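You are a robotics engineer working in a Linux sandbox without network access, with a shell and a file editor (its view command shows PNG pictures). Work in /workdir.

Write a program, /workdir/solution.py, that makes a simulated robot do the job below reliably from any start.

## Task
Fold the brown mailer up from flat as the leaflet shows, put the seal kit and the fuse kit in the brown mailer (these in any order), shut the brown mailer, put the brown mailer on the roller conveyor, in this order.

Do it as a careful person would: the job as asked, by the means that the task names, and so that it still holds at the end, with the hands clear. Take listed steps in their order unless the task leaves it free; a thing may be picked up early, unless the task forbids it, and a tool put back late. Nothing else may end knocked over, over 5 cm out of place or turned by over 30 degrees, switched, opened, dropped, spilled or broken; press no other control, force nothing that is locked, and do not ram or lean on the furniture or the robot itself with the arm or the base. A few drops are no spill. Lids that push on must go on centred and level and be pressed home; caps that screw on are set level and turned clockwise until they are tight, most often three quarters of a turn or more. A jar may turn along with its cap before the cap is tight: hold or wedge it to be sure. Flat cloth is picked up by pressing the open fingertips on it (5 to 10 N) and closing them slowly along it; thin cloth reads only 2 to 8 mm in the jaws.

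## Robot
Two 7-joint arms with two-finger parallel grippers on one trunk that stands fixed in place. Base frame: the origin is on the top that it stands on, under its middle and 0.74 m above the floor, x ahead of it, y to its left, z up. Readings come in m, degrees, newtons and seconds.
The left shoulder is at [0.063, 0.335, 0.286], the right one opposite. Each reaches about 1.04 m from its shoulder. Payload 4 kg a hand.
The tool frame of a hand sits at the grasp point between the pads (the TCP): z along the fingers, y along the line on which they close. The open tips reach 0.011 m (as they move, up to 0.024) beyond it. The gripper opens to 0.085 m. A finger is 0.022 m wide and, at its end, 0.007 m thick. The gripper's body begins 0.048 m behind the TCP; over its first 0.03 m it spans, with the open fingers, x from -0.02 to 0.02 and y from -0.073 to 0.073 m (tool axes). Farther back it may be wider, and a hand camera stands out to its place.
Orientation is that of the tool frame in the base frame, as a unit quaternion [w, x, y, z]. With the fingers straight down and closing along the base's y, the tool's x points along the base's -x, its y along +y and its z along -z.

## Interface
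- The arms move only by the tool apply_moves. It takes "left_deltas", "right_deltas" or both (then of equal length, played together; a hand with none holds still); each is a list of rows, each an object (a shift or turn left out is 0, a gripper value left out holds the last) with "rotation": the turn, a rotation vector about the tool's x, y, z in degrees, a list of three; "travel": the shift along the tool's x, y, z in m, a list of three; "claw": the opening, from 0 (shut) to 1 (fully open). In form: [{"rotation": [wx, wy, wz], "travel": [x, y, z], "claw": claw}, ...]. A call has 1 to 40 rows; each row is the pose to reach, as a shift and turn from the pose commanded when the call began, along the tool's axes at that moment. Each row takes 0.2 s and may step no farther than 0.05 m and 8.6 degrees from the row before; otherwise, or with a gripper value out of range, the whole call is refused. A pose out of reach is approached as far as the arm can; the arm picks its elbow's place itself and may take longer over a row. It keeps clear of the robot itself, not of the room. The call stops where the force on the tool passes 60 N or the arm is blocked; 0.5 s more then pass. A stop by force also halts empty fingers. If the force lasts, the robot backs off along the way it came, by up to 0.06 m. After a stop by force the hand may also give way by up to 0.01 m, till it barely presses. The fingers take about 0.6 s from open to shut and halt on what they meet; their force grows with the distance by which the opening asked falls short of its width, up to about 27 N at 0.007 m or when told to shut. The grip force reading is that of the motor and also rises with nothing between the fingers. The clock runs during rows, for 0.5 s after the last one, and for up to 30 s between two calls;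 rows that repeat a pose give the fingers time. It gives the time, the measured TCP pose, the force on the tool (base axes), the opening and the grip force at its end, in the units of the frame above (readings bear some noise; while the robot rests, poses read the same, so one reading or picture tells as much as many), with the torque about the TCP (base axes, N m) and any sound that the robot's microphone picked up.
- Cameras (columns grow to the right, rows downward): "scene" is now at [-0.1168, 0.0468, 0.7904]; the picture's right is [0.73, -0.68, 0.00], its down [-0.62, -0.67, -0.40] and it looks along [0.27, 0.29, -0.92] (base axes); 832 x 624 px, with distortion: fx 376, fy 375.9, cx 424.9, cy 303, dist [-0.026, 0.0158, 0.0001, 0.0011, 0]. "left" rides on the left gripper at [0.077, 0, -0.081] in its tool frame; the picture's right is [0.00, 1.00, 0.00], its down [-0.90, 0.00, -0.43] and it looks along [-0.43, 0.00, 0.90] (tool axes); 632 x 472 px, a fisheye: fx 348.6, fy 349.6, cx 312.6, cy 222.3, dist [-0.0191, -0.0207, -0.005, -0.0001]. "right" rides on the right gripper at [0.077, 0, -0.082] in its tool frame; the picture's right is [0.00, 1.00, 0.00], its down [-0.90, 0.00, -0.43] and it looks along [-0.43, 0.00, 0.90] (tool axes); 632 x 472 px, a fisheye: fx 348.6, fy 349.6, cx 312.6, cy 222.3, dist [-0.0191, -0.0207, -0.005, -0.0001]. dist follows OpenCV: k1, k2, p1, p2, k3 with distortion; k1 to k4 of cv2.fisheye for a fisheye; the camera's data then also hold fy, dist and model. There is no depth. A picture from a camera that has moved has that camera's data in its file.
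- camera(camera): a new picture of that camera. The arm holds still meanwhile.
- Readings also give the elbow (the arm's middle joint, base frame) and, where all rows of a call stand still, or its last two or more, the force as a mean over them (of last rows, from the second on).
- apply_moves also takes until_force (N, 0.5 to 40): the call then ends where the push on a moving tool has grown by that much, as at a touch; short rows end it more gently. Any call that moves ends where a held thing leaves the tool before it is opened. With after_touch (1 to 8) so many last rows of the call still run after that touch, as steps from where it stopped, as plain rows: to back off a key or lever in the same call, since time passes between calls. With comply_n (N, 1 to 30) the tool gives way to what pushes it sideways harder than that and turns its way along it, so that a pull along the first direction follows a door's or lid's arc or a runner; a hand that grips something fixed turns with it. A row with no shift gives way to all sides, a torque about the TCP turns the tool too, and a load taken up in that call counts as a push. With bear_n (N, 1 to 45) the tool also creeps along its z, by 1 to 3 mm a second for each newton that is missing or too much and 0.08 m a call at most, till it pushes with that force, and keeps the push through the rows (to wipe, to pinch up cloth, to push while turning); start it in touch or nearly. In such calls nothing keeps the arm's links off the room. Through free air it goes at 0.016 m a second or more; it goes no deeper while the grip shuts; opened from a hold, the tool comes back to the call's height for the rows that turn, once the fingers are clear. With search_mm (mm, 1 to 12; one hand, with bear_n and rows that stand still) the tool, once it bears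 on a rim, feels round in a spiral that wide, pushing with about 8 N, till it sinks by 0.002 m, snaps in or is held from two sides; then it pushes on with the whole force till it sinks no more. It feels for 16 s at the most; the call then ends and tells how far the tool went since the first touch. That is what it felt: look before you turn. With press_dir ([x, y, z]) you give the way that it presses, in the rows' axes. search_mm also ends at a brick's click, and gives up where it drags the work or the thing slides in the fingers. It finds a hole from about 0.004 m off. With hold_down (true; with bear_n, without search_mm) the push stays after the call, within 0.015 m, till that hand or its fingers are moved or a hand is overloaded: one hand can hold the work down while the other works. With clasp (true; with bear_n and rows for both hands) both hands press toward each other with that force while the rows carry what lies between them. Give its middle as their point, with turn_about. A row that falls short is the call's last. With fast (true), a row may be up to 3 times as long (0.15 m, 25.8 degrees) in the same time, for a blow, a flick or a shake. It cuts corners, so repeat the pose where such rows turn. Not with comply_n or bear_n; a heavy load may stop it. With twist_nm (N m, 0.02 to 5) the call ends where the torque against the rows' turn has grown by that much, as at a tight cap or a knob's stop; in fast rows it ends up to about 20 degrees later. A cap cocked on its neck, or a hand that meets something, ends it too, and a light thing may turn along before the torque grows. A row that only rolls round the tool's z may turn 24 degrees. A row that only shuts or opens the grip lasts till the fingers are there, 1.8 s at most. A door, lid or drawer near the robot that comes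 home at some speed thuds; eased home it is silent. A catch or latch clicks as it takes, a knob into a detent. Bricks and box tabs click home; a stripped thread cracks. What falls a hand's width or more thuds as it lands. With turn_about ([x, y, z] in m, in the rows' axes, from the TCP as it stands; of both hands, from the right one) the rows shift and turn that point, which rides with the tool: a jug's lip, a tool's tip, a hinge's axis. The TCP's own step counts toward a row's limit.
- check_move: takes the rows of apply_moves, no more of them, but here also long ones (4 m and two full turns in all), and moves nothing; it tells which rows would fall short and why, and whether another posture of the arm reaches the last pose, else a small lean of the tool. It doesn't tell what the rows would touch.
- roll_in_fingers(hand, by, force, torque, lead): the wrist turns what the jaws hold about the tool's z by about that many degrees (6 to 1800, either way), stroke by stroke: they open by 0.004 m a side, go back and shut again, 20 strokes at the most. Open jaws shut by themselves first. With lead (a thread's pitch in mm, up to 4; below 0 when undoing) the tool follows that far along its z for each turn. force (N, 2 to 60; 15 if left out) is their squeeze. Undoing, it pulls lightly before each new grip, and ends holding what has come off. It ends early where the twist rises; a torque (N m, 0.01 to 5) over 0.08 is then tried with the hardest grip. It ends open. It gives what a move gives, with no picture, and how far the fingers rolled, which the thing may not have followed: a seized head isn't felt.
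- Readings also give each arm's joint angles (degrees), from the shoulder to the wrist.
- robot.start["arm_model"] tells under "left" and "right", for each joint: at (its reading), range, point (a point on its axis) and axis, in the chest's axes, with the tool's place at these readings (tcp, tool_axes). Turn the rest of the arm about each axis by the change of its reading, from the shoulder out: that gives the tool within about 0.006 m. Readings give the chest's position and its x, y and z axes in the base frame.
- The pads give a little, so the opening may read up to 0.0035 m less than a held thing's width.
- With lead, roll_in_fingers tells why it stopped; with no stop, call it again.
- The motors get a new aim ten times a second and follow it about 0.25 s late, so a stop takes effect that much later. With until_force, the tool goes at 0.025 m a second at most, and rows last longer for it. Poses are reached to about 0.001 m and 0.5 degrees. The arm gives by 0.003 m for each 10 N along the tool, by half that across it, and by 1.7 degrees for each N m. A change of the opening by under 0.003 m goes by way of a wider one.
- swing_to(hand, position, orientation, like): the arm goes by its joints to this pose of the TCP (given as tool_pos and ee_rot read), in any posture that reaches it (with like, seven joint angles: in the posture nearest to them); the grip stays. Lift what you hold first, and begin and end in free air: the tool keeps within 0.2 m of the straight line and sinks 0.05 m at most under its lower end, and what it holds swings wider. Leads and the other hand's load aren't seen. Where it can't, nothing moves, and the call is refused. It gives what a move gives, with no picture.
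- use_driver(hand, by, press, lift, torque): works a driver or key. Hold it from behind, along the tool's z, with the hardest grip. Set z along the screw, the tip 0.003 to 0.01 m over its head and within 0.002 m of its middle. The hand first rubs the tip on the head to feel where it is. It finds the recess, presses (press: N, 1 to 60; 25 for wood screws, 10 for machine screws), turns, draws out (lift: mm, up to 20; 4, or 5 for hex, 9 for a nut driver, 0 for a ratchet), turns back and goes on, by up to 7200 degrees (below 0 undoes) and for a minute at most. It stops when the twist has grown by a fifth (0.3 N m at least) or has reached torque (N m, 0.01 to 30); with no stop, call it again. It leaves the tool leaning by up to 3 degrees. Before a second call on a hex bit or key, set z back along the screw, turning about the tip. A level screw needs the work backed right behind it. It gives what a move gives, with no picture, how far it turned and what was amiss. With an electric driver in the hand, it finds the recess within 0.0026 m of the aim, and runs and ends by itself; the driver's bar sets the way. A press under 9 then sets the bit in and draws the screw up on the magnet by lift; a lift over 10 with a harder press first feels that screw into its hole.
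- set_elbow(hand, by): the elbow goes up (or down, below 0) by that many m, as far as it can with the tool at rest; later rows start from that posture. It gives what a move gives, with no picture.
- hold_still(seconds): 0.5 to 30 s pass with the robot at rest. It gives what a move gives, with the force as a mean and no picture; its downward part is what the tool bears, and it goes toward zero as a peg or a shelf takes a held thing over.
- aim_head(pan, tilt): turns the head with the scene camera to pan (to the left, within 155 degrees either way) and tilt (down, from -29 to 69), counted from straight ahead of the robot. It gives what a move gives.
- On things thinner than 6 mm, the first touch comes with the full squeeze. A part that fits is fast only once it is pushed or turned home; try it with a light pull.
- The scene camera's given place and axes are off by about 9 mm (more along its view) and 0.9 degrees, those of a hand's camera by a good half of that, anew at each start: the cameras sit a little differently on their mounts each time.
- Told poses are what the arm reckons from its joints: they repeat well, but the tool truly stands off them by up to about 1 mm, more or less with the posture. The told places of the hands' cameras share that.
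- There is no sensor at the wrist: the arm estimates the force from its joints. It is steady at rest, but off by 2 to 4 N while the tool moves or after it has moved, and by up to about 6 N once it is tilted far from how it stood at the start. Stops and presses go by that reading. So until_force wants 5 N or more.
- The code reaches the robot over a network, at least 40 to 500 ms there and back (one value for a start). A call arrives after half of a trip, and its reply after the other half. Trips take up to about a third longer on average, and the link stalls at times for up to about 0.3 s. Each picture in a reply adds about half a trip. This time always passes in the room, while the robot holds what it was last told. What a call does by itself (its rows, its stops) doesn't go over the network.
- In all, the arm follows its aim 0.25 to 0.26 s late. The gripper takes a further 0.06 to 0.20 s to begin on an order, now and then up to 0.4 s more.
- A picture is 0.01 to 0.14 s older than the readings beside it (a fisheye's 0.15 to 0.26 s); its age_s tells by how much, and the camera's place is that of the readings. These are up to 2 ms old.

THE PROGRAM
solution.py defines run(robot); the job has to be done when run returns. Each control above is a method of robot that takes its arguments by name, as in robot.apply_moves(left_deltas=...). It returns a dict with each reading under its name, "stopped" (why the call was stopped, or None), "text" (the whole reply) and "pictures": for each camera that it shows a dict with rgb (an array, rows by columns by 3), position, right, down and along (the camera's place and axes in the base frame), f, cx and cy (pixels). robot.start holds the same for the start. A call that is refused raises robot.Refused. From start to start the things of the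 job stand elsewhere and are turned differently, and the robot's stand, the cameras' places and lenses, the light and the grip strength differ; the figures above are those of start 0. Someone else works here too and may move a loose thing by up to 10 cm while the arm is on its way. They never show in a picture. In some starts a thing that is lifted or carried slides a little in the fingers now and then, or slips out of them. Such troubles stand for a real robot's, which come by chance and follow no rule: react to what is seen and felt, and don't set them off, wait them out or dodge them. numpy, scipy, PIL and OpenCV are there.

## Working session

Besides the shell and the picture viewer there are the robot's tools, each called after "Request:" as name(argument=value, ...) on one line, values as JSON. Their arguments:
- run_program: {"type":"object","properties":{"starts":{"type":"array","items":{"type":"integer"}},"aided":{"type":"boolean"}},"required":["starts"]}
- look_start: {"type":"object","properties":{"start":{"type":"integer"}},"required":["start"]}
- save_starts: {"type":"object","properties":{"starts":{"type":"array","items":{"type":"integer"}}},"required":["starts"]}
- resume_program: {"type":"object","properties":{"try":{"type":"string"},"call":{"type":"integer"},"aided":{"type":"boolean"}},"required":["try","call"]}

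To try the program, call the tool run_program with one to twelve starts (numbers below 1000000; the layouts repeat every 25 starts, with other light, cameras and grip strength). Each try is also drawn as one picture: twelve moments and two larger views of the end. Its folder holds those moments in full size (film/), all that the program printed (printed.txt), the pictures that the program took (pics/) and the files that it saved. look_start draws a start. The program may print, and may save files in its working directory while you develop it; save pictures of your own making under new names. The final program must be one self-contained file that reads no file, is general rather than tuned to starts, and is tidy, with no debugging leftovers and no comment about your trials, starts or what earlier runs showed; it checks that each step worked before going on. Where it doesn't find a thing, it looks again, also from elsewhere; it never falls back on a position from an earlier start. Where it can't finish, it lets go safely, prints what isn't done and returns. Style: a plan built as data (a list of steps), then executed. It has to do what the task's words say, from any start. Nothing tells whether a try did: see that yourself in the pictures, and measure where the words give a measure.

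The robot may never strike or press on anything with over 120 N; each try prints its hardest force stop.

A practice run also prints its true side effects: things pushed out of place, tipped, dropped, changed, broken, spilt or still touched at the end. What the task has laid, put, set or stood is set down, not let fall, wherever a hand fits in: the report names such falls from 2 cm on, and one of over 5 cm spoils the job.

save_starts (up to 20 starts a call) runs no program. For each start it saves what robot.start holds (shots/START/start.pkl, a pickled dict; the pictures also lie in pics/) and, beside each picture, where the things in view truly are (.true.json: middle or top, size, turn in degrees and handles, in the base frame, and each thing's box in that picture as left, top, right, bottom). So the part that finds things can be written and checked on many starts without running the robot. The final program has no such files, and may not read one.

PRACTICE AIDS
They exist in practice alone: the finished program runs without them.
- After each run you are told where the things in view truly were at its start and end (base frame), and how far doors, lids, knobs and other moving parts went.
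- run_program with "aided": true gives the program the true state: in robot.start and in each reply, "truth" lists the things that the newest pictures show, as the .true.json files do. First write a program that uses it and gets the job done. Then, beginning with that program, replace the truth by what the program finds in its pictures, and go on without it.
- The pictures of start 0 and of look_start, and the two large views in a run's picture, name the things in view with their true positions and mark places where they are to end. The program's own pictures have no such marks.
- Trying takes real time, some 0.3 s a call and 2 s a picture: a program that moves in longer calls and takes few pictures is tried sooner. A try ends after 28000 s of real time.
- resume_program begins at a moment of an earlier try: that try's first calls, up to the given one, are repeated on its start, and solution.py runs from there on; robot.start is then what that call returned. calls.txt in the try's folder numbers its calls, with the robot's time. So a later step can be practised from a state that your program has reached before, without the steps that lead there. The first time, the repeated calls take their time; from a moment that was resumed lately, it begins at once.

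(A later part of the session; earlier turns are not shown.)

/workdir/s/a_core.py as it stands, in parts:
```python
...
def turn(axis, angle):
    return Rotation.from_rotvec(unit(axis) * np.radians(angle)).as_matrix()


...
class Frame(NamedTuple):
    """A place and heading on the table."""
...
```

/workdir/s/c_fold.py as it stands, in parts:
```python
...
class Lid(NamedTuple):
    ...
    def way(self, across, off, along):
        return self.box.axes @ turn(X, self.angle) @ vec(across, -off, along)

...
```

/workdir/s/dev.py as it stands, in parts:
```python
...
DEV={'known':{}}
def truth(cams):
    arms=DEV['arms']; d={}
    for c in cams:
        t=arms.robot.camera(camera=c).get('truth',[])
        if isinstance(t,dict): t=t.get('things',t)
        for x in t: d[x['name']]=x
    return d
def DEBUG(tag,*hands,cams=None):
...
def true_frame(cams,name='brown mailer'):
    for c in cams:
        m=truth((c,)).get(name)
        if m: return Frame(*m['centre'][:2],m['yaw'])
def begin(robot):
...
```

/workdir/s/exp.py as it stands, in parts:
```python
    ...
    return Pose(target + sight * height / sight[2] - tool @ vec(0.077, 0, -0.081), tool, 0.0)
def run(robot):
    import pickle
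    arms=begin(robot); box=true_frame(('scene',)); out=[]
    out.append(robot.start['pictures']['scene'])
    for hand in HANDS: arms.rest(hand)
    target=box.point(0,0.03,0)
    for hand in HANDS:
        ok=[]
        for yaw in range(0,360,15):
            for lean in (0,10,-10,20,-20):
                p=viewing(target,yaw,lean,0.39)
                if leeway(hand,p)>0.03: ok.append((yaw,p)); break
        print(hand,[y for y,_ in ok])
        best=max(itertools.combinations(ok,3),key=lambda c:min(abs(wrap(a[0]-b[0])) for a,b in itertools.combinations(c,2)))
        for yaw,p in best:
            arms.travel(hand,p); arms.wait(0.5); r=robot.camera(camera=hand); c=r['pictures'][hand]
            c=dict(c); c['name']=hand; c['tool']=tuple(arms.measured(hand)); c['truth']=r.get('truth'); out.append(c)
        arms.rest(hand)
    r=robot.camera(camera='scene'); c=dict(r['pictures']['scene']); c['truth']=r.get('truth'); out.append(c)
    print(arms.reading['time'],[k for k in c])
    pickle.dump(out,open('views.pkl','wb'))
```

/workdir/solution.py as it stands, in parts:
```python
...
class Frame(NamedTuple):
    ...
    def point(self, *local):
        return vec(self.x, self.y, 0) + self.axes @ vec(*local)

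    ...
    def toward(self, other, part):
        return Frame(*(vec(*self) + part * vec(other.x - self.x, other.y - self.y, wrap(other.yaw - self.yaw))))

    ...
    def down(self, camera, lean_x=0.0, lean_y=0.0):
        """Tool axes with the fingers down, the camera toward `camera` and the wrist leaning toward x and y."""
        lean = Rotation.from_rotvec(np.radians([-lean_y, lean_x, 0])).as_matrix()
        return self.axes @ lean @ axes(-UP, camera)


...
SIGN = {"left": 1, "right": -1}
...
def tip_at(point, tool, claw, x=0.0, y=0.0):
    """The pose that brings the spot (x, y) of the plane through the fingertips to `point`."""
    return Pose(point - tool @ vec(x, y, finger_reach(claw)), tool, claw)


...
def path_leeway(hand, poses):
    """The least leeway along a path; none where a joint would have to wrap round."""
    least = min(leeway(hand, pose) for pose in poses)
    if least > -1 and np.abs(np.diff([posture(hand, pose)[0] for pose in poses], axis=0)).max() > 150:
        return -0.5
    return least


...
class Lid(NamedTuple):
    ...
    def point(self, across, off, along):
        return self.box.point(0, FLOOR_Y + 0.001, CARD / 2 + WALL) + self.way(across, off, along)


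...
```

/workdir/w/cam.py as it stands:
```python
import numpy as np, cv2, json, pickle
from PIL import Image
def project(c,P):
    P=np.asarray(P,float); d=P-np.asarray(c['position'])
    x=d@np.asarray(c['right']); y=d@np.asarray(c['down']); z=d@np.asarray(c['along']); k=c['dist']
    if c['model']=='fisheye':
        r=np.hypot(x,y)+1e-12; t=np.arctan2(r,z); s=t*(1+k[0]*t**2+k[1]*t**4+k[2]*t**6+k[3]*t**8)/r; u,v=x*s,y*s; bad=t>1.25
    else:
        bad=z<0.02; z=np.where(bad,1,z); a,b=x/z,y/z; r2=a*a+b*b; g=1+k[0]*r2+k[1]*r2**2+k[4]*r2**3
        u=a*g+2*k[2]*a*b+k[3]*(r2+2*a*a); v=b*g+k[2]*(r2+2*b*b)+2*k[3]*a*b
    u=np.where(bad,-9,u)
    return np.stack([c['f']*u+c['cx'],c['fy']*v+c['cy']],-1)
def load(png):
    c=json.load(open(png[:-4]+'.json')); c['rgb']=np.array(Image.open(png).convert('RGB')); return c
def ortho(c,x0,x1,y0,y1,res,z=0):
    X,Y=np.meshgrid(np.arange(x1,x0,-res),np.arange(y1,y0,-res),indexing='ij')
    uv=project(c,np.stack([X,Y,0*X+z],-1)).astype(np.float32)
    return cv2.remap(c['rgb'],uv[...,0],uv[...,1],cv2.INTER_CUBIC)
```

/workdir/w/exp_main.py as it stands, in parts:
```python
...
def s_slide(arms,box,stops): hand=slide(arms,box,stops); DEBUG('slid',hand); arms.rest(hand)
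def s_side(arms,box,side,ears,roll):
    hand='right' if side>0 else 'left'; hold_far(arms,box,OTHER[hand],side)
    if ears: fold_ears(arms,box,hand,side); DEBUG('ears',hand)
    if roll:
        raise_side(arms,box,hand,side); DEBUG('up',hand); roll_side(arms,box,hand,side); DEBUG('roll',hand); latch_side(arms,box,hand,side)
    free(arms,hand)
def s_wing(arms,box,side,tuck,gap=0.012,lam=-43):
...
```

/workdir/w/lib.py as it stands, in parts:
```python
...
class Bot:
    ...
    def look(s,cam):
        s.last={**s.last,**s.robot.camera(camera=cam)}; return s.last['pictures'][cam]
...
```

Request:
run_program(starts=[12,2,20,5], aided=true)

```text
start 12: the program ran to its end; ended at 107 s after 44 calls; force stops 0; side effects: none; picture: runs/030_start12/film.png
truly, at the start (base frame, m): brown mailer middle [0.085, 0.165, 0.002], turned 122.0 degrees; seal kit middle [0.143, -0.224, 0.009], turned 117.0 degrees; brown mailer inside top [0.082, 0.163, 0.003], turned 122.0 degrees; fuse kit middle [0.191, -0.096, 0.009], turned 31.0 degrees; roller conveyor top [0.035, 0.575, 0.05], turned 90.0 degrees; first dispatch roller middle [0.237, 0.575, 0.038], turned to 0.0 degrees (shut 0.0, open 360.0); second dispatch roller middle [0.206, 0.575, 0.038], turned to 0.0 degrees (shut 0.0, open 360.0); third dispatch roller middle [0.175, 0.575, 0.038], turned to 0.0 degrees (shut 0.0, open 360.0); brown mailer left front ear middle [0.212, 0.116, 0.002], turned to -0.0 degrees (shut 90.0, open 0.0); brown mailer left inner wall middle [0.182, 0.009, 0.002], turned to 0.0 degrees (shut 90.0, open 0.0); brown mailer left wall top middle [0.165, 0.036, 0.002], turned to 0.0 degrees (shut 90.0, open 0.0); fourth dispatch roller middle [0.144,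 0.575, 0.038], turned to 0.0 degrees (shut 0.0, open 360.0); brown mailer left outer wall middle [0.147, 0.064, 0.002], turned to -0.0 degrees (shut 90.0, open 0.0); fifth dispatch roller middle [0.113, 0.575, 0.038], turned to 0.0 degrees (shut 0.0, open 360.0); brown mailer front wall middle [0.156, 0.209, 0.002], turned to 0.0 degrees (shut 90.0, open 0.0); sixth dispatch roller middle [0.082, 0.575, 0.038], turned to 0.0 degrees (shut 0.0, open 360.0)
truly, at the end (base frame, m): brown mailer middle [0.085, 0.165, 0.002], turned 122.0 degrees; seal kit middle [0.143, -0.224, 0.009], turned 117.0 degrees; brown mailer inside top [0.082, 0.163, 0.003], turned 122.0 degrees; fuse kit middle [0.191, -0.096, 0.009], turned 31.0 degrees; roller conveyor top [0.035, 0.575, 0.05], turned 90.0 degrees; first dispatch roller middle [0.237, 0.575, 0.038], turned to 0.0 degrees (shut 0.0, open 360.0); second dispatch roller middle [0.206, 0.575, 0.038], turned to 0.0 degrees (shut 0.0, open 360.0); third dispatch roller middle [0.175, 0.575, 0.038], turned to 0.0 degrees (shut 0.0, open 360.0); fourth dispatch roller middle [0.144, 0.575, 0.038], turned to 0.0 degrees (shut 0.0, open 360.0); fifth dispatch roller middle [0.113, 0.575, 0.038], turned to 0.0 degrees (shut 0.0, open 360.0); sixth dispatch roller middle [0.082, 0.575, 0.038], turned to 0.0 degrees (shut 0.0, open 360.0); seventh dispatch roller middle [0.051, 0.575, 0.038], turned to 0.0 degrees (shut 0.0, open 360.0)
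truly, parts that move: first dispatch roller turns from 0 (shut) to 360 (open) degrees: 0 at the start, 0 to 0 on the way, 0 at the end; second dispatch roller turns from 0 (shut) to 360 (open) degrees: 0 at the start, 0 to 0 on the way, 0 at the end; third dispatch roller turns from 0 (shut) to 360 (open) degrees: 0 at the start, 0 to 0 on the way, 0 at the end; brown mailer left front ear turns from 90 (shut) to 0 (open) degrees: -0 at the start, -0 to -0 on the way, -0 at the end; brown mailer left inner wall turns from 90 (shut) to 0 (open) degrees: 0 at the start, 0 to 0 on the way, 0 at the end; brown mailer left wall top turns from 90 (shut) to 0 (open) degrees: 0 at the start, 0 to 0 on the way, 0 at the end; fourth dispatch roller turns from 0 (shut) to 360 (open) degrees: 0 at the start, 0 to 0 on the way, 0 at the end; brown mailer left outer wall turns from 90 (shut) to 0 (open) degrees: -0 at the start, -0 to -0 on the way, -0 at the end
left [0, 15, 30, 45, 60, 75, 105, 120, 135, 150, 165, 180, 195, 210, 225, 240, 255, 270, 285, 300, 315, 330, 345]
right [0, 15, 30, 45, 120, 135, 150, 165, 180, 195, 210, 225, 300, 315, 330, 345]
106.6 ['position', 'right', 'down', 'along', 'f', 'cx', 'cy', 'fy', 'dist', 'model', 'age_s', 'rgb', 'truth']

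start 2: the program ran to its end; ended at 111 s after 44 calls; force stops 0; side effects: none; picture: runs/030_start2/film.png
truly, at the start (base frame, m): brown mailer middle [0.007, -0.169, 0.002], turned -101.0 degrees; seal kit middle [0.086, 0.112, 0.009], turned -26.0 degrees; brown mailer inside top [0.011, -0.169, 0.003], turned -101.0 degrees; fuse kit middle [0.235, 0.134, 0.009], turned -106.0 degrees; roller conveyor top [0.165, -0.575, 0.05], turned -90.0 degrees; leaflet middle [0.442, -0.133, 0.133], turned -93.0 degrees; fourteenth dispatch roller middle [0.366, -0.575, 0.038], turned to 0.0 degrees (shut 0.0, open 360.0); thirteenth dispatch roller middle [0.335, -0.575, 0.038], turned to 0.0 degrees (shut 0.0, open 360.0); twelfth dispatch roller middle [0.304, -0.575, 0.038], turned to 0.0 degrees (shut 0.0, open 360.0); eleventh dispatch roller middle [0.273, -0.575, 0.038], turned to 0.0 degrees (shut 0.0, open 360.0); tenth dispatch roller middle [0.242, -0.575, 0.038], turned to 0.0 degrees (shut 0.0, open 360.0); ninth dispatch roller middle [0.211, -0.575, 0.038], turned to 0.0 degrees (shut 0.0, open 360.0); eighth dispatch roller middle [0.18, -0.575, 0.038], turned to 0.0 degrees (shut 0.0, open 360.0); seventh dispatch roller middle [0.149, -0.575, 0.038], turned to 0.0 degrees (shut 0.0, open 360.0); sixth dispatch roller middle [0.118, -0.575, 0.038], turned to 0.0 degrees (shut 0.0, open 360.0); brown mailer tuck flap middle [0.246, -0.216, 0.002], turned to -0.0 degrees (shut 90.0, open 0.0)
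truly, at the end (base frame, m): brown mailer middle [0.007, -0.169, 0.002], turned -101.0 degrees; seal kit middle [0.086, 0.112, 0.009], turned -26.0 degrees; brown mailer inside top [0.011, -0.169, 0.003], turned -101.0 degrees; fuse kit middle [0.235, 0.134, 0.009], turned -106.0 degrees; roller conveyor top [0.165, -0.575, 0.05], turned -90.0 degrees; fourteenth dispatch roller middle [0.366, -0.575, 0.038], turned to 0.0 degrees (shut 0.0, open 360.0); thirteenth dispatch roller middle [0.335, -0.575, 0.038], turned to 0.0 degrees (shut 0.0, open 360.0); twelfth dispatch roller middle [0.304, -0.575, 0.038], turned to 0.0 degrees (shut 0.0, open 360.0); eleventh dispatch roller middle [0.273, -0.575, 0.038], turned to 0.0 degrees (shut 0.0, open 360.0); tenth dispatch roller middle [0.242, -0.575, 0.038], turned to 0.0 degrees (shut 0.0, open 360.0); ninth dispatch roller middle [0.211, -0.575, 0.038], turned to 0.0 degrees (shut 0.0, open 360.0); eighth dispatch roller middle [0.18, -0.575, 0.038], turned to 0.0 degrees (shut 0.0, open 360.0); seventh dispatch roller middle [0.149, -0.575, 0.038], turned to 0.0 degrees (shut 0.0, open 360.0); sixth dispatch roller middle [0.118, -0.575, 0.038], turned to 0.0 degrees (shut 0.0, open 360.0); leaflet middle [0.442, -0.133, 0.133], turned -93.0 degrees; fifth dispatch roller middle [0.087, -0.575, 0.038], turned to 0.0 degrees (shut 0.0, open 360.0)
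truly, parts that move: fourteenth dispatch roller turns from 0 (shut) to 360 (open) degrees: 0 at the start, 0 to 0 on the way, 0 at the end; thirteenth dispatch roller turns from 0 (shut) to 360 (open) degrees: 0 at the start, 0 to 0 on the way, 0 at the end; twelfth dispatch roller turns from 0 (shut) to 360 (open) degrees: 0 at the start, 0 to 0 on the way, 0 at the end; eleventh dispatch roller turns from 0 (shut) to 360 (open) degrees: 0 at the start, 0 to 0 on the way, 0 at the end; tenth dispatch roller turns from 0 (shut) to 360 (open) degrees: 0 at the start, 0 to 0 on the way, 0 at the end; ninth dispatch roller turns from 0 (shut) to 360 (open) degrees: 0 at the start, 0 to 0 on the way, 0 at the end; eighth dispatch roller turns from 0 (shut) to 360 (open) degrees: 0 at the start, 0 to 0 on the way, 0 at the end; seventh dispatch roller turns from 0 (shut) to 360 (open) degrees: 0 at the start, 0 to 0 on the way, 0 at the end
left [0, 15, 30, 45, 60, 150, 165, 180, 195, 210, 225, 240, 330, 345]
right [0, 15, 30, 45, 60, 75, 90, 105, 120, 135, 150, 165, 180, 195, 210, 225, 240, 255, 270, 285, 300, 315, 330, 345]
110.1 ['position', 'right', 'down', 'along', 'f', 'cx', 'cy', 'fy', 'dist', 'model', 'age_s', 'rgb', 'truth']

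start 20: the program ran to its end; ended at 103 s after 44 calls; force stops 0; side effects: none; picture: runs/030_start20/film.png
truly, at the start (base frame, m): brown mailer middle [0.114, 0.156, 0.002], turned 112.0 degrees; seal kit middle [0.174, -0.165, 0.009], turned -53.0 degrees; brown mailer inside top [0.11, 0.154, 0.003], turned 112.0 degrees; fuse kit middle [0.012, -0.108, 0.009], turned -163.0 degrees; roller conveyor top [-0.015, 0.575, 0.05], turned 90.0 degrees; brown mailer left front ear middle [0.231, 0.086, 0.002], turned to -0.0 degrees (shut 90.0, open 0.0); first dispatch roller middle [0.187, 0.575, 0.038], turned to 0.0 degrees (shut 0.0, open 360.0); brown mailer left inner wall middle [0.183, -0.014, 0.002], turned to 0.0 degrees (shut 90.0, open 0.0); brown mailer left wall top middle [0.171, 0.016, 0.002], turned to 0.0 degrees (shut 90.0, open 0.0); second dispatch roller middle [0.156, 0.575, 0.038], turned to 0.0 degrees (shut 0.0, open 360.0); brown mailer left outer wall middle [0.159, 0.047, 0.002], turned to -0.0 degrees (shut 90.0, open 0.0); brown mailer front wall middle [0.191, 0.187, 0.002], turned to 0.0 degrees (shut 90.0, open 0.0); third dispatch roller middle [0.125, 0.575, 0.038], turned to 0.0 degrees (shut 0.0, open 360.0); fourth dispatch roller middle [0.094, 0.575, 0.038], turned to 0.0 degrees (shut 0.0, open 360.0); brown mailer left back ear middle [0.079, 0.024, 0.002], turned to 0.0 degrees (shut 90.0, open 0.0)
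truly, at the end (base frame, m): brown mailer middle [0.114, 0.156, 0.002], turned 112.0 degrees; seal kit middle [0.174, -0.165, 0.009], turned -53.0 degrees; brown mailer inside top [0.11, 0.154, 0.003], turned 112.0 degrees; fuse kit middle [0.012, -0.108, 0.009], turned -163.0 degrees; roller conveyor top [-0.015, 0.575, 0.05], turned 90.0 degrees; first dispatch roller middle [0.187, 0.575, 0.038], turned to 0.0 degrees (shut 0.0, open 360.0); second dispatch roller middle [0.156, 0.575, 0.038], turned to 0.0 degrees (shut 0.0, open 360.0); third dispatch roller middle [0.125, 0.575, 0.038], turned to 0.0 degrees (shut 0.0, open 360.0); fourth dispatch roller middle [0.094, 0.575, 0.038], turned to 0.0 degrees (shut 0.0, open 360.0); brown mailer right front ear middle [0.149, 0.288, 0.002], turned to -0.0 degrees (shut 90.0, open 0.0); fifth dispatch roller middle [0.063, 0.575, 0.038], turned to 0.0 degrees (shut 0.0, open 360.0)
truly, parts that move: brown mailer left front ear turns from 90 (shut) to 0 (open) degrees: -0 at the start, -0 to -0 on the way, -0 at the end; first dispatch roller turns from 0 (shut) to 360 (open) degrees: 0 at the start, 0 to 0 on the way, 0 at the end; brown mailer left inner wall turns from 90 (shut) to 0 (open) degrees: 0 at the start, 0 to 0 on the way, 0 at the end; brown mailer left wall top turns from 90 (shut) to 0 (open) degrees: 0 at the start, 0 to 0 on the way, 0 at the end; second dispatch roller turns from 0 (shut) to 360 (open) degrees: 0 at the start, 0 to 0 on the way, 0 at the end; brown mailer left outer wall turns from 90 (shut) to 0 (open) degrees: -0 at the start, -0 to -0 on the way, -0 at the end; brown mailer front wall turns from 90 (shut) to 0 (open) degrees: 0 at the start, 0 to 0 on the way, 0 at the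 end; third dispatch roller turns from 0 (shut) to 360 (open) degrees: 0 at the start, 0 to 0 on the way, 0 at the end
left [0, 15, 30, 45, 60, 75, 90, 120, 135, 150, 165, 180, 195, 210, 225, 240, 255, 270, 285, 300, 315, 330, 345]
right [0, 15, 30, 45, 105, 120, 135, 150, 165, 180, 195, 210, 225, 240, 285, 300, 315, 330, 345]
102.7 ['position', 'right', 'down', 'along', 'f', 'cx', 'cy', 'fy', 'dist', 'model', 'age_s', 'rgb', 'truth']

start 5: the program ran to its end; ended at 96 s after 44 calls; force stops 0; side effects: none; picture: runs/030_start5/film.png
truly, at the start (base frame, m): brown mailer middle [0.204, 0.269, 0.002], turned 113.0 degrees; seal kit middle [0.245, -0.077, 0.009], turned -50.0 degrees; brown mailer inside top [0.2, 0.267, 0.003], turned 113.0 degrees; fuse kit middle [0.086, -0.198, 0.009], turned -12.0 degrees; roller conveyor top [0.085, 0.625, 0.05], turned 90.0 degrees; brown mailer left inner wall middle [0.275, 0.1, 0.002], turned to 0.0 degrees (shut 90.0, open 0.0); brown mailer left wall top middle [0.262, 0.129, 0.002], turned to 0.0 degrees (shut 90.0, open 0.0); brown mailer left front ear middle [0.322, 0.2, 0.002], turned to -0.0 degrees (shut 90.0, open 0.0); brown mailer left outer wall middle [0.25, 0.16, 0.002], turned to -0.0 degrees (shut 90.0, open 0.0); brown mailer left back ear middle [0.17, 0.137, 0.002], turned to 0.0 degrees (shut 90.0, open 0.0); brown mailer right front ear middle [0.238, 0.4, 0.002], turned to -0.0 degrees (shut 90.0, open 0.0); brown mailer front wall middle [0.281, 0.301, 0.002], turned to 0.0 degrees (shut 90.0, open 0.0); brown mailer left lid wing middle [0.089, 0.114, 0.002], turned to 0.0 degrees (shut 90.0, open 0.0); first dispatch roller middle [0.287, 0.625, 0.038], turned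 to 0.0 degrees (shut 0.0, open 360.0); second dispatch roller middle [0.256, 0.625, 0.038], turned to 0.0 degrees (shut 0.0, open 360.0); brown mailer back wall middle [0.127, 0.236, 0.002], turned to -0.0 degrees (shut 90.0, open 0.0)
truly, at the end (base frame, m): brown mailer middle [0.204, 0.269, 0.002], turned 113.0 degrees; seal kit middle [0.245, -0.077, 0.009], turned -50.0 degrees; brown mailer inside top [0.2, 0.267, 0.003], turned 113.0 degrees; fuse kit middle [0.086, -0.198, 0.009], turned -12.0 degrees; roller conveyor top [0.085, 0.625, 0.05], turned 90.0 degrees; first dispatch roller middle [0.287, 0.625, 0.038], turned to 0.0 degrees (shut 0.0, open 360.0); second dispatch roller middle [0.256, 0.625, 0.038], turned to 0.0 degrees (shut 0.0, open 360.0); brown mailer right front ear middle [0.238, 0.4, 0.002], turned to -0.0 degrees (shut 90.0, open 0.0); third dispatch roller middle [0.225, 0.625, 0.038], turned to 0.0 degrees (shut 0.0, open 360.0); brown mailer front wall middle [0.281, 0.301, 0.002], turned to 0.0 degrees (shut 90.0, open 0.0); fourth dispatch roller middle [0.194, 0.625, 0.038], turned to 0.0 degrees (shut 0.0, open 360.0); fifth dispatch roller middle [0.163, 0.625, 0.038], turned to 0.0 degrees (shut 0.0, open 360.0); brown mailer right outer wall middle [0.159, 0.377, 0.002], turned to -0.0 degrees (shut 90.0, open 0.0); brown mailer right wall top middle [0.146, 0.408, 0.002], turned to 0.0 degrees (shut 90.0, open 0.0); brown mailer right inner wall middle [0.134, 0.438, 0.002], turned to 0.0 degrees (shut 90.0, open 0.0); sixth dispatch roller middle [0.132, 0.625, 0.038], turned to 0.0 degrees (shut 0.0, open 360.0)
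truly, parts that move: brown mailer left inner wall turns from 90 (shut) to 0 (open) degrees: 0 at the start, 0 to 0 on the way, 0 at the end; brown mailer left wall top turns from 90 (shut) to 0 (open) degrees: 0 at the start, 0 to 0 on the way, 0 at the end; brown mailer left front ear turns from 90 (shut) to 0 (open) degrees: -0 at the start, -0 to -0 on the way, -0 at the end; brown mailer left outer wall turns from 90 (shut) to 0 (open) degrees: -0 at the start, -0 to -0 on the way, -0 at the end; brown mailer left back ear turns from 90 (shut) to 0 (open) degrees: 0 at the start, 0 to 0 on the way, 0 at the end; brown mailer right front ear turns from 90 (shut) to 0 (open) degrees: -0 at the start, -0 to -0 on the way, -0 at the end; brown mailer front wall turns from 90 (shut) to 0 (open) degrees: 0 at the start, 0 to 0 on the way, 0 at the end; brown mailer left lid wing turns from 90 (shut) to 0 (open) degrees: 0 at the start, 0 to 0 on the way, 0 at the end
left [0, 15, 30, 45, 60, 75, 90, 105, 120, 180, 195, 210, 225, 240, 255, 270, 285, 300, 315, 330, 345]
right [0, 15, 30, 45, 60, 75, 90, 105, 120, 135, 150, 165, 180, 195, 210, 225, 240, 270, 285, 300, 315, 330, 345]
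95.3 ['position', 'right', 'down', 'along', 'f', 'cx', 'cy', 'fy', 'dist', 'model', 'age_s', 'rgb', 'truth']
```

```bash
cd /workdir; ls runs | tail -5; ls -la --time-style=full-iso runs/03*/calls.txt; ls runs/030*
```

```text
029_start22
030_start12
030_start2
030_start20
030_start5
-rw-r--r-- 1 agent agent 884 1970-01-01 00:00:00.000000000 +0000 runs/030_start12/calls.txt
-rw-r--r-- 1 agent agent 885 1970-01-01 00:00:00.000000000 +0000 runs/030_start2/calls.txt
-rw-r--r-- 1 agent agent 884 1970-01-01 00:00:00.000000000 +0000 runs/030_start20/calls.txt
-rw-r--r-- 1 agent agent 879 1970-01-01 00:00:00.000000000 +0000 runs/030_start5/calls.txt
runs/030_start12:
calls.txt
film
film.png
pics
printed.txt
solution.py
views.pkl

runs/030_start2:
calls.txt
film
film.png
pics
printed.txt
solution.py
views.pkl

runs/030_start20:
calls.txt
film
film.png
pics
printed.txt
solution.py
views.pkl

runs/030_start5:
calls.txt
film
film.png
pics
printed.txt
solution.py
views.pkl
```

```bash
cd /workdir; cp w/exp_main.py s/exp.py; python3 - <<'E'
s=open('s/dev.py').read()
s=s.replace("""        t=arms.robot.camera(camera=c).get('truth',[])
""","""        r=arms.robot.camera(camera=c); t=r.get('truth',[])
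        DEV.setdefault('shots',[]).append((c,round(arms.reading['time']),{k:v for k,v in r['pictures'][c].items() if k!='rgb'},t)); __import__('pickle').dump(DEV['shots'],open('shots.pkl','wb'))
""")
open('s/dev.py','w').write(s)
s=open('s/exp.py').read()
i=s.index('def run(robot)')
s=s[:i]+'''def look(n='brown mailer'): return true_frame(('scene','left','right'),n)
def run(robot):
    arms=begin(robot); m=1
    s_side(arms,look(),1,1,0); DEBUG('S')
    s_slide(arms,look(),[Frame(0.215,0,-90),S2]); s_side(arms,look(),-1,1,1); DEBUG('S')
    s_slide(arms,look(),[Frame(0.215,0,-90),S1]); s_side(arms,look(),1,0,1); DEBUG('S')
    s_slide(arms,look(),[S3]); s_wing(arms,look(),1,0); DEBUG('S'); s_wing(arms,look(),-1,1); DEBUG('S')
'''
open('s/exp.py','w').write(s)
E
w/mk
```

```text
(no output)
```

Request:
resume_program(try="029_start22", call=143, aided=true)

```text
start 22: the program crashed; ended at 398 s after 10 calls; force stops 0; side effects: mailer is still touched; picture: runs/031_start22/film.png
truly, at the start (base frame, m): brown mailer middle [0.217, 0.152, 0.002], turned 112.0 degrees; seal kit middle [0.292, -0.174, 0.009], turned -92.0 degrees; brown mailer inside top [0.214, 0.15, 0.003], turned 112.0 degrees; fuse kit middle [0.153, -0.103, 0.009], turned -75.0 degrees; roller conveyor top [0.135, 0.575, 0.05], turned 90.0 degrees; brown mailer left front ear middle [0.334, 0.081, 0.002], turned to -0.0 degrees (shut 90.0, open 0.0); brown mailer left wall top middle [0.273, 0.012, 0.002], turned to 0.0 degrees (shut 90.0, open 0.0); brown mailer left inner wall middle [0.285, -0.018, 0.002], turned to 0.0 degrees (shut 90.0, open 0.0); brown mailer left outer wall middle [0.261, 0.042, 0.002], turned to -0.0 degrees (shut 90.0, open 0.0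); brown mailer front wall middle [0.295, 0.183, 0.002], turned to 0.0 degrees (shut 90.0, open 0.0); first dispatch roller middle [0.337, 0.575, 0.038], turned to 0.0 degrees (shut 0.0, open 360.0); second dispatch roller middle [0.306, 0.575, 0.038], turned to 0.0 degrees (shut 0.0, open 360.0); third dispatch roller middle [0.275, 0.575, 0.038], turned to 0.0 degrees (shut 0.0, open 360.0); brown mailer left back ear middle [0.181, 0.02, 0.002], turned to 0.0 degrees (shut 90.0, open 0.0); fourth dispatch roller middle [0.244, 0.575, 0.038], turned to 0.0 degrees (shut 0.0, open 360.0); fifth dispatch roller middle [0.213, 0.575, 0.038], turned to 0.0 degrees (shut 0.0, open 360.0)
truly, at the end (base frame, m): brown mailer middle [0.206, 0.059, 0.002], turned 108.0 degrees; seal kit middle [0.165, -0.261, 0.009], turned 1.0 degrees; brown mailer inside top [0.203, 0.058, 0.003], turned 108.0 degrees; fuse kit middle [0.174, -0.344, 0.009], turned 0.0 degrees; roller conveyor top [0.135, 0.575, 0.05], turned 90.0 degrees; brown mailer left outer wall middle [0.244, -0.053, 0.002], turned to 0.0 degrees (shut 90.0, open 0.0); brown mailer back wall middle [0.127, 0.033, 0.002], turned to 0.0 degrees (shut 90.0, open 0.0); brown mailer front wall middle [0.285, 0.086, 0.002], turned to 0.1 degrees (shut 90.0, open 0.0); brown mailer left back ear middle [0.163, -0.07, 0.002], turned to 0.3 degrees (shut 90.0, open 0.0); brown mailer left front ear middle [0.319, -0.018, 0.002], turned to 0.0 degrees (shut 90.0, open 0.0); brown mailer left wall top middle [0.254, -0.084, 0.002], turned to -0.0 degrees (shut 90.0, open 0.0); brown mailer left inner wall middle [0.264, -0.114, 0.002], turned to -0.0 degrees (shut 90.0, open 0.0); brown mailer right outer wall middle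 [0.169, 0.171, 0.002], turned to 0.0 degrees (shut 90.0, open 0.0); brown mailer lid middle [0.049, 0.007, 0.002], turned to 0.0 degrees (shut 90.0, open 0.0); brown mailer right back ear middle [0.094, 0.137, 0.002], turned to 0.2 degrees (shut 90.0, open 0.0); brown mailer right front ear middle [0.25, 0.188, 0.002], turned to 0.0 degrees (shut 90.0, open 0.0)
truly, parts that move: brown mailer left front ear turns from 90 (shut) to 0 (open) degrees: -0 at the start, -0 to -0 on the way, 0 at the end; brown mailer left wall top turns from 90 (shut) to 0 (open) degrees: 0 at the start, 0 to 0 on the way, -0 at the end; brown mailer left inner wall turns from 90 (shut) to 0 (open) degrees: 0 at the start, 0 to 0 on the way, -0 at the end; brown mailer left outer wall turns from 90 (shut) to 0 (open) degrees: -0 at the start, -0 to 0.1 on the way, 0 at the end; brown mailer front wall turns from 90 (shut) to 0 (open) degrees: 0 at the start, 0 to 0.1 on the way, 0.1 at the end; first dispatch roller turns from 0 (shut) to 360 (open) degrees: 0 at the start, 0 to 0 on the way, 0 at the end; second dispatch roller turns from 0 (shut) to 360 (open) degrees: 0 at the start, 0 to 0 on the way, 0 at the end; third dispatch roller turns from 0 (shut) to 360 (open) degrees: 0 at the start, 0 to 0 on the way, 0 at the end
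Traceback (most recent call last):
  File "solution.py", line 301, in travel
    stopped = self.note(self.robot.swing_to(hand=hand, position=end.p.tolist(), orientation=[w, x, y, z], like=like.tolist()))
                        ~~~~~~~~~~~~~~~~~~~^^^^^^^^^^^^^^^^^^^^^^^^^^^^^^^^^^^^^^^^^^^^^^^^^^^^^^^^^^^^^^^^^^^^^^^^^^^^^^^^^^
Refused: it found no way there; nothing moved

During handling of the above exception, another exception occurred:

Traceback (most recent call last):
  File "solution.py", line 818, in run
    s_side(arms,look(),1,1,0); DEBUG('S')
    ~~~~~~^^^^^^^^^^^^^^^^^^^
  File "solution.py", line 782, in s_side
    if ears: fold_ears(arms,box,hand,side); DEBUG('ears',hand)
             ~~~~~~~~~^^^^^^^^^^^^^^^^^^^^
  File "solution.py", line 446, in fold_ears
    arms.travel(hand, at(0.155, -0.07, 0.1))
    ~~~~~~~~~~~^^^^^^^^^^^^^^^^^^^^^^^^^^^^^
  File "solution.py", line 303, in travel
    raise Trouble(f"the {hand} arm found no way: {refusal}")
<run_path>.Trouble: the right arm found no way: it found no way there; nothing moved
```

```bash
cd /workdir; cat runs/031*/printed.txt | cut -c1-200
```

```text
Traceback (most recent call last):
  File "solution.py", line 301, in travel
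    stopped = self.note(self.robot.swing_to(hand=hand, position=end.p.tolist(), orientation=[w, x, y, z], like=like.tolist()))
                        ~~~~~~~~~~~~~~~~~~~^^^^^^^^^^^^^^^^^^^^^^^^^^^^^^^^^^^^^^^^^^^^^^^^^^^^^^^^^^^^^^^^^^^^^^^^^^^^^^^^^^
Refused: it found no way there; nothing moved

During handling of the above exception, another exception occurred:

Traceback (most recent call last):
  File "solution.py", line 818, in run
    s_side(arms,look(),1,1,0); DEBUG('S')
    ~~~~~~^^^^^^^^^^^^^^^^^^^
  File "solution.py", line 782, in s_side
    if ears: fold_ears(arms,box,hand,side); DEBUG('ears',hand)
             ~~~~~~~~~^^^^^^^^^^^^^^^^^^^^
  File "solution.py", line 446, in fold_ears
    arms.travel(hand, at(0.155, -0.07, 0.1))
    ~~~~~~~~~~~^^^^^^^^^^^^^^^^^^^^^^^^^^^^^
  File "solution.py", line 303, in travel
    raise Trouble(f"the {hand} arm found no way: {refusal}")
<run_path>.Trouble: the right arm found no way: it found no way there; nothing moved
```

```bash
cd /workdir; grep -n "front_wall\|carry(" runs/015*/solution.py runs/022*/solution.py | tail -8 | cut -c1-220; cd w; cat > m2.py <<'E'
from mock import *
import itertools
F=S.Frame; X,Y=S.X,S.Y
def pose(box,base,hand,lean,cam,ly=0):
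    side=-S.SIGN[hand]; tool=box.down(-cam*side*X,side*lean,ly)
    return S.tip_at(box.point(side*0.085,0,base+0.036),tool,0.6,cam*0.011)
def seq(B,goal,m,vy):
    W=[(B,0),(B,0.18),(F(0.29,0.12*m,B.yaw),0.2),(F(0.3,0.4*m,vy),0.2),(goal,0.16),(goal,0.05)]
    return [(a[0].toward(b[0],t),a[1]+t*(b[1]-a[1])) for a,b in zip(W,W[1:]) for t in np.linspace(0,1,5)]
for yaw in (-90,-75,-60):
  for y in (-0.02,-0.05,-0.08):
    B=F(0.2,y,yaw); out=[]
    for gy in (-90,-70,-50):
      for hand,leans in (('left',(5,12,20)),('right',(30,42,50))):
        best=max((min(S.path_leeway(hand,[pose(f,z,hand,l,c) for f,z in seq(B,F(gx,gyy,gy),1,gy)]) for gx,gyy in ((0.1,0.565),(0.2,0.6))),l,c) for l in leans for c in (1,-1))
        out.append(f'{gy}{hand[0]}:{best[0]*1000:.0f}/{best[1]}/{best[2]}')
    print(yaw,y,*out)
E
python3 m2.py
```

```text
runs/015_start22/solution.py:159:def front_wall(b,F,H,h):
runs/015_start22/solution.py:173:def carry(b,h,F,T,cam=1,lean=8):
runs/022_start22/solution.py:160:def front_wall(b,F,H,h):
runs/022_start22/solution.py:174:def carry(b,h,F,T,cam=1,lean=2):
runs/022_start22/solution.py:254:    front_wall(b,F,'right','left')
runs/022_start22/solution.py:256:    carry(b,'right',F,Frame((0.26,0.08),-45))
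-90 -0.02 -90l:12/5/-1 -90r:-49/50/-1 -70l:12/5/1 -70r:-39/50/-1 -50l:12/5/1 -50r:-1000/50/1
-90 -0.05 -90l:21/5/-1 -90r:-49/50/-1 -70l:21/5/1 -70r:-35/50/-1 -50l:21/5/1 -50r:-1000/50/1
-90 -0.08 -90l:31/5/-1 -90r:-49/50/-1 -70l:31/5/-1 -70r:-28/50/-1 -50l:31/5/1 -50r:-1000/50/1
-75 -0.02 -90l:8/5/-1 -90r:-49/50/-1 -70l:8/5/1 -70r:-5/50/-1 -50l:8/5/1 -50r:-1000/50/1
-75 -0.05 -90l:6/5/-1 -90r:-49/50/-1 -70l:18/5/1 -70r:-3/50/-1 -50l:18/5/1 -50r:-1000/50/1
-75 -0.08 -90l:5/12/-1 -90r:-49/50/-1 -70l:25/5/1 -70r:0/50/-1 -50l:28/5/1 -50r:-1000/50/1
-60 -0.02 -90l:1/5/1 -90r:-40/30/1 -70l:8/5/1 -70r:21/50/-1 -50l:8/5/1 -50r:-1000/50/1
-60 -0.05 -90l:1/5/1 -90r:-40/30/1 -70l:18/5/1 -70r:21/50/-1 -50l:18/5/1 -50r:-1000/50/1
-60 -0.08 -90l:1/5/1 -90r:-40/30/1 -70l:20/5/1 -70r:21/50/-1 -50l:20/5/1 -50r:-1000/50/1
```

```bash
cd /workdir; python3 - <<'E'
import json
from PIL import Image
ims=[]
for s,box in ((22,(160,160,430,380)),(2,None),(5,None)):
    t=json.load(open(f'shots/{s}/pics/000_scene.true.json')); 
    if isinstance(t,dict): t=t.get('things',t)
    for x in t:
        if x['name'] in('roller conveyor','first dispatch roller','seventh dispatch roller'): print(s,x)
        if x['name']=='roller conveyor': b=x['box']
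    im=Image.open(f'shots/{s}/pics/000_scene.png'); cx,cy=(b[0]+b[2])//2,(b[1]+b[3])//2
    ims.append(im.crop((cx-150,cy-130,cx+150,cy+130)).resize((660,572),Image.LANCZOS))
W=Image.new('RGB',(1980,572))
for i,m in enumerate(ims): W.paste(m,(660*i,0))
W.save('w/a.png')
E
```

```text
22 {'name': 'roller conveyor', 'top': [0.135, 0.575, 0.05], 'size': [0.216, 0.43], 'yaw': 90.0}Traceback (most recent call last):
  File "<stdin>", line 9, in <module>
KeyError: 'box'
```

View /workdir/w/a.png

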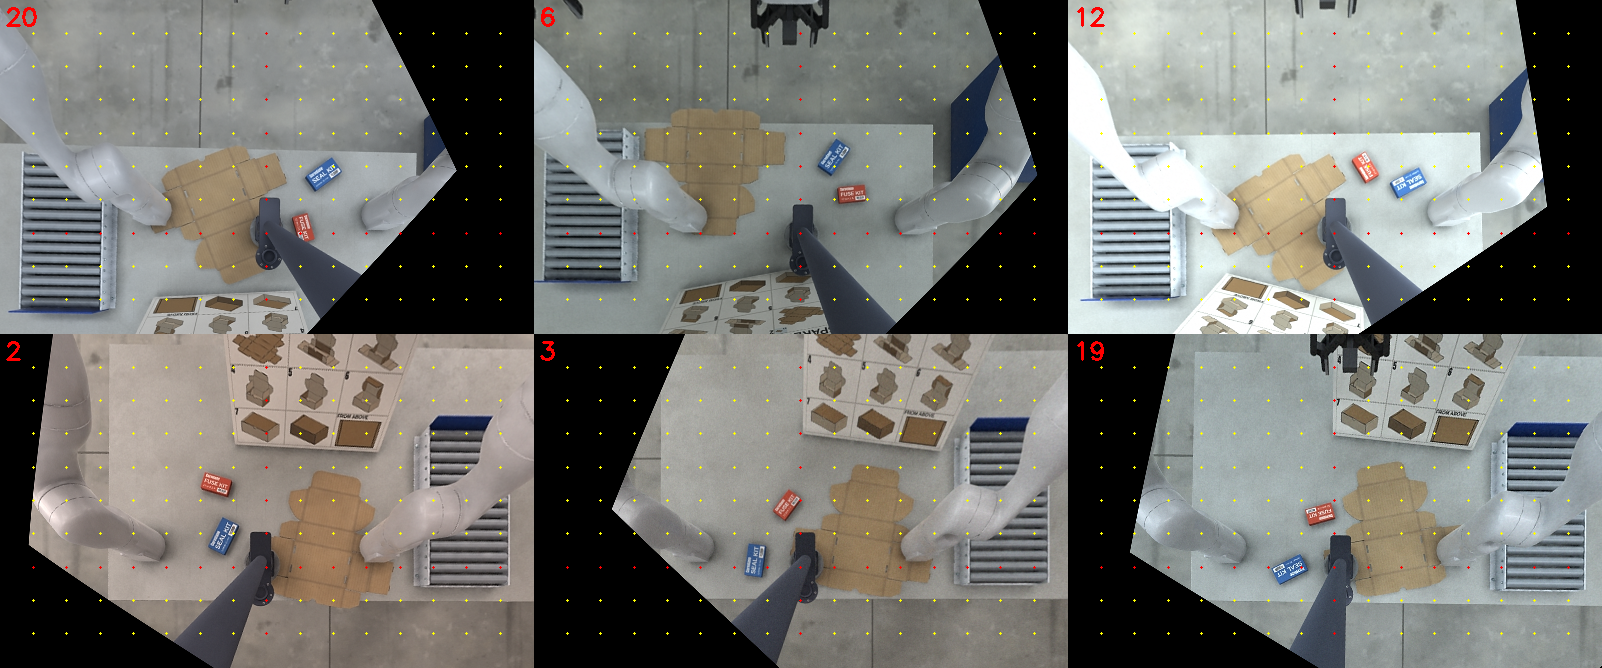

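```bash
cd /workdir; python3 - <<'E'
import json,sys
sys.path.insert(0,'w')
from cam import *
from PIL import Image
ims=[]
for s,p in ((22,(0.135,.575)),(20,(-.015,.575)),(3,(.165,-.575))):
    c=load(f'shots/{s}/pics/000_scene.png'); cx,cy=project(c,[[*p,.05]])[0].astype(int)
    ims.append(Image.fromarray(c['rgb']).crop((cx-130,cy-130,cx+130,cy+130)).resize((600,600),Image.LANCZOS))
W=Image.new('RGB',(1800,600))
for i,m in enumerate(ims): W.paste(m,(600*i,0))
W.save('w/a.png')
t=json.load(open(f'shots/22/pics/000_scene.true.json')); 
t=t.get('things',t) if isinstance(t,dict) else t
print([x for x in t if 'roller' in x['name']][:3])
E
```

```text
[{'name': 'roller conveyor', 'top': [0.135, 0.575, 0.05], 'size': [0.216, 0.43], 'yaw': 90.0}, {'name': 'first dispatch roller', 'centre': [0.337, 0.575, 0.038], 'moves': 'turns', 'axis': [0.0, -1.0, 0.0], 'pivot': [0.337, 0.575, 0.038], 'now': 0.0, 'shut_open': [0.0, 360.0], 'box': [345, 178, 402, 217]}, {'name': 'second dispatch roller', 'centre': [0.306, 0.575, 0.038], 'moves': 'turns', 'axis': [0.0, -1.0, 0.0], 'pivot': [0.306, 0.575, 0.038], 'now': 0.0, 'shut_open': [0.0, 360.0], 'box': [338, 187, 393, 226]}]
```

View /workdir/w/a.png

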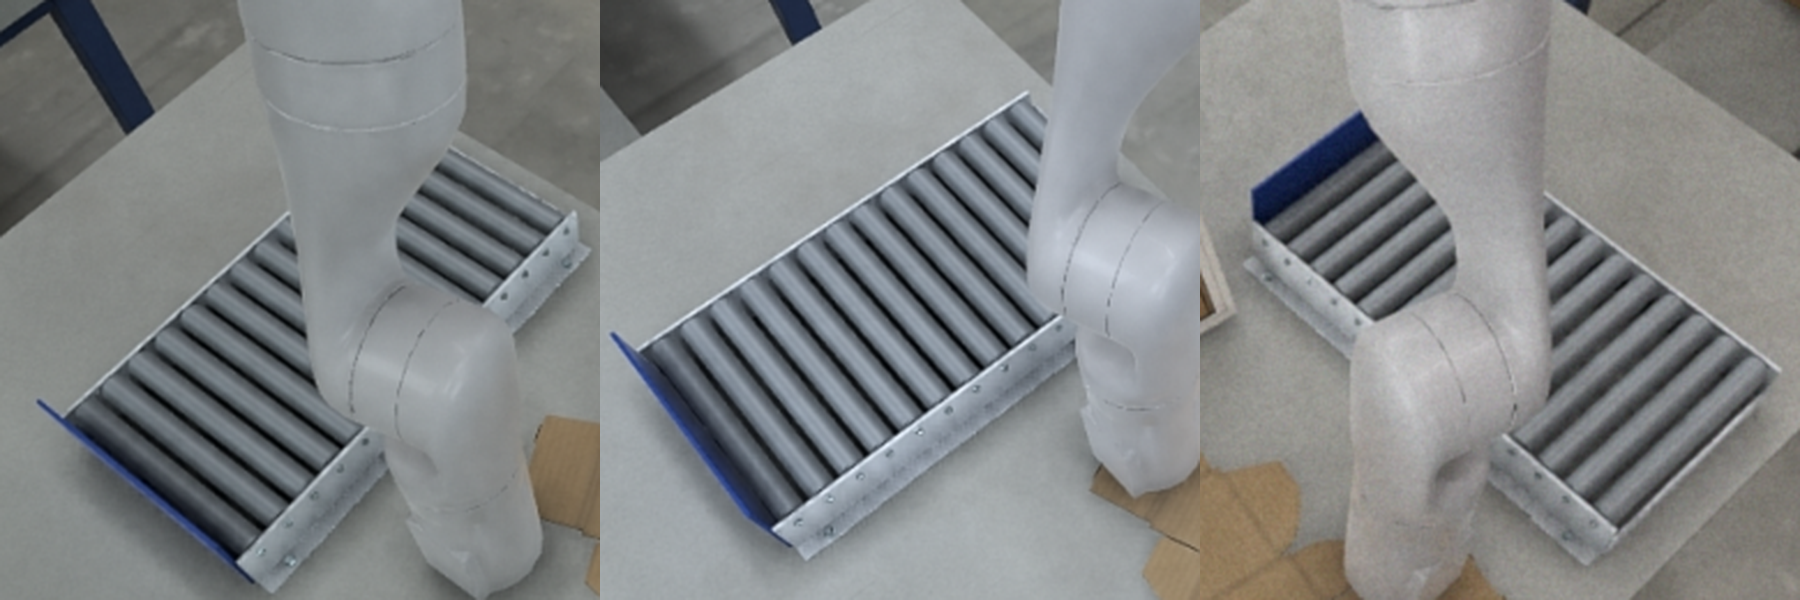

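```bash
cd /workdir/w; cat > m2.py <<'E'
from mock import *
import itertools
F=S.Frame; X,Y=S.X,S.Y
def pose(box,base,hand,lean,cam,tilt=0):
    side=-S.SIGN[hand]; tool=S.turn(box.way(1,0,0),-tilt)@box.down(-cam*side*X,side*lean)
    return S.tip_at(box.point(side*0.085,0,base+0.036),tool,0.5,cam*0.011)
def seq(B,goal,m,vy):
    W=[(B,0),(B,0.18),(F(0.29,0.12*m,B.yaw),0.2),(F(0.3,0.4*m,vy),0.2),(F(max(goal.x,.2),goal.y,goal.yaw),0.16),(goal,0.1),(goal,0.05)]
    return [(a[0].toward(b[0],t),a[1]+t*(b[1]-a[1])) for a,b in zip(W,W[1:]) for t in np.linspace(0,1,4)]
for yaw in (-90,-75,-60):
  for y in (-0.04,):
    B=F(0.2,y,yaw); out=[]
    for gy in (-90,-82):
      for hand,leans in (('left',(0,5,12,20)),('right',(35,42,50))):
        best=max((min(S.path_leeway(hand,[pose(f,z,hand,l,c,t) for f,z in seq(B,F(gx,gyy,gy),1,gy)]) for gx,gyy in ((0.125,0.575),(0.225,0.625),(0.175,0.625),(0.27,0.575))),l,c,t) for l in leans for c in (1,-1) for t in (0,10,20,30))
        out.append(f'{gy}{hand[0]}:{best[0]*1000:.0f}/{best[1:]}')
    print(yaw,y,*out)
E
python3 m2.py; cd ..; python3 - <<'E'
import json,glob
for s in range(25):
    t=json.load(open(f'shots/{s}/pics/000_scene.true.json')); t=t.get('things',t) if isinstance(t,dict) else t
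    d={x['name']:x for x in t}; m=d['brown mailer']
    print(s,d['roller conveyor']['top'][:2],m['centre'][:2],m['yaw'],*[(d[k]['centre'][:2],d[k]['yaw']) for k in('seal kit','fuse kit') if k in d])
E
```

```text
-90 -0.04 -90l:54/(0, 1, 30) -90r:7/(42, 1, 30) -82l:53/(0, 1, 30) -82r:2/(50, 1, 30)
-75 -0.04 -90l:44/(0, 1, 30) -90r:31/(42, 1, 30) -82l:44/(0, 1, 30) -82r:31/(50, 1, 30)
-60 -0.04 -90l:26/(0, 1, 30) -90r:31/(42, 1, 30) -82l:26/(0, 1, 30) -82r:38/(50, 1, 20)
0 [0.035, 0.575] [0.171, 0.153] 78.0 ([0.188, -0.173], 84.0) ([0.03, -0.098], 157.0)
1 [0.085, 0.575] [0.204, 0.208] 114.0 ([0.238, -0.241], -17.0) ([0.256, -0.137], -140.0)
2 [0.165, -0.575] [0.007, -0.169] -101.0 ([0.086, 0.112], -26.0) ([0.235, 0.134], -106.0)
3 [0.165, -0.575] [0.033, -0.165] -100.0 ([0.016, 0.155], -8.0) ([0.182, 0.06], -37.0)
4 [0.035, 0.575] [0.209, 0.224] 89.0 ([0.023, -0.112], 112.0) ([0.202, -0.207], 18.0)
5 [0.085, 0.625] [0.204, 0.269] 113.0 ([0.245, -0.077], -50.0) ([0.086, -0.198], -12.0)
6 [0.085, 0.625] [0.276, 0.264] 89.0 ([0.242, -0.097], -35.0) ([0.131, -0.151], -84.0)
7 [0.085, 0.625] [0.227, 0.272] 55.0 ([0.286, -0.132], -98.0) ([0.061, -0.151], -14.0)
8 [0.085, 0.625] [0.245, 0.203] 94.0 ([0.252, -0.099], 68.0) ([0.114, -0.093], 96.0)
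9 [0.085, 0.625] [0.242, 0.232] 73.0 ([0.103, -0.105], 1.0) ([0.281, -0.095], 59.0)
10 [0.085, 0.625] [0.22, 0.19] 128.0 ([0.24, -0.12], -69.0) ([0.034, -0.141], 77.0)
11 [0.085, 0.575] [0.232, 0.229] 108.0 ([0.24, -0.045], 115.0) ([0.107, -0.181], 89.0)
12 [0.035, 0.575] [0.085, 0.165] 122.0 ([0.143, -0.224], 117.0) ([0.191, -0.096], 31.0)
13 [0.035, 0.575] [0.176, 0.229] 88.0 ([0.203, -0.069], 6.0) ([0.102, -0.153], 15.0)
14 [0.135, 0.625] [0.275, 0.244] 64.0 ([0.335, -0.172], -89.0) ([0.171, -0.174], 75.0)
15 [0.085, 0.625] [0.21, 0.275] 86.0 ([0.186, -0.122], 11.0) ([-0.004, -0.131], 42.0)
16 [0.035, 0.575] [0.103, 0.162] 105.0 ([0.231, -0.125], -150.0) ([0.046, -0.106], 3.0)
17 [0.035, 0.575] [0.121, 0.161] 63.0 ([0.032, -0.175], 2.0) ([0.226, -0.005], -116.0)
18 [0.085, 0.625] [0.192, 0.214] 104.0 ([0.157, -0.125], -16.0) ([0.26, -0.08], -95.0)
19 [0.165, -0.575] [0.049, -0.164] -79.0 ([-0.004, 0.151], 118.0) ([0.161, 0.064], 106.0)
20 [-0.015, 0.575] [0.114, 0.156] 112.0 ([0.174, -0.165], -53.0) ([0.012, -0.108], -163.0)
21 [0.135, 0.575] [0.232, 0.156] 60.0 ([0.171, -0.124], 174.0) ([0.259, -0.268], -109.0)
22 [0.135, 0.575] [0.217, 0.152] 112.0 ([0.292, -0.174], -92.0) ([0.153, -0.103], -75.0)
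23 [0.035, 0.575] [0.174, 0.169] 107.0 ([0.184, -0.19], -121.0) ([0.026, -0.101], 22.0)
24 [0.035, 0.575] [0.203, 0.161] 88.0 ([0.16, -0.252], -121.0) ([0.084, -0.107], -111.0)
```

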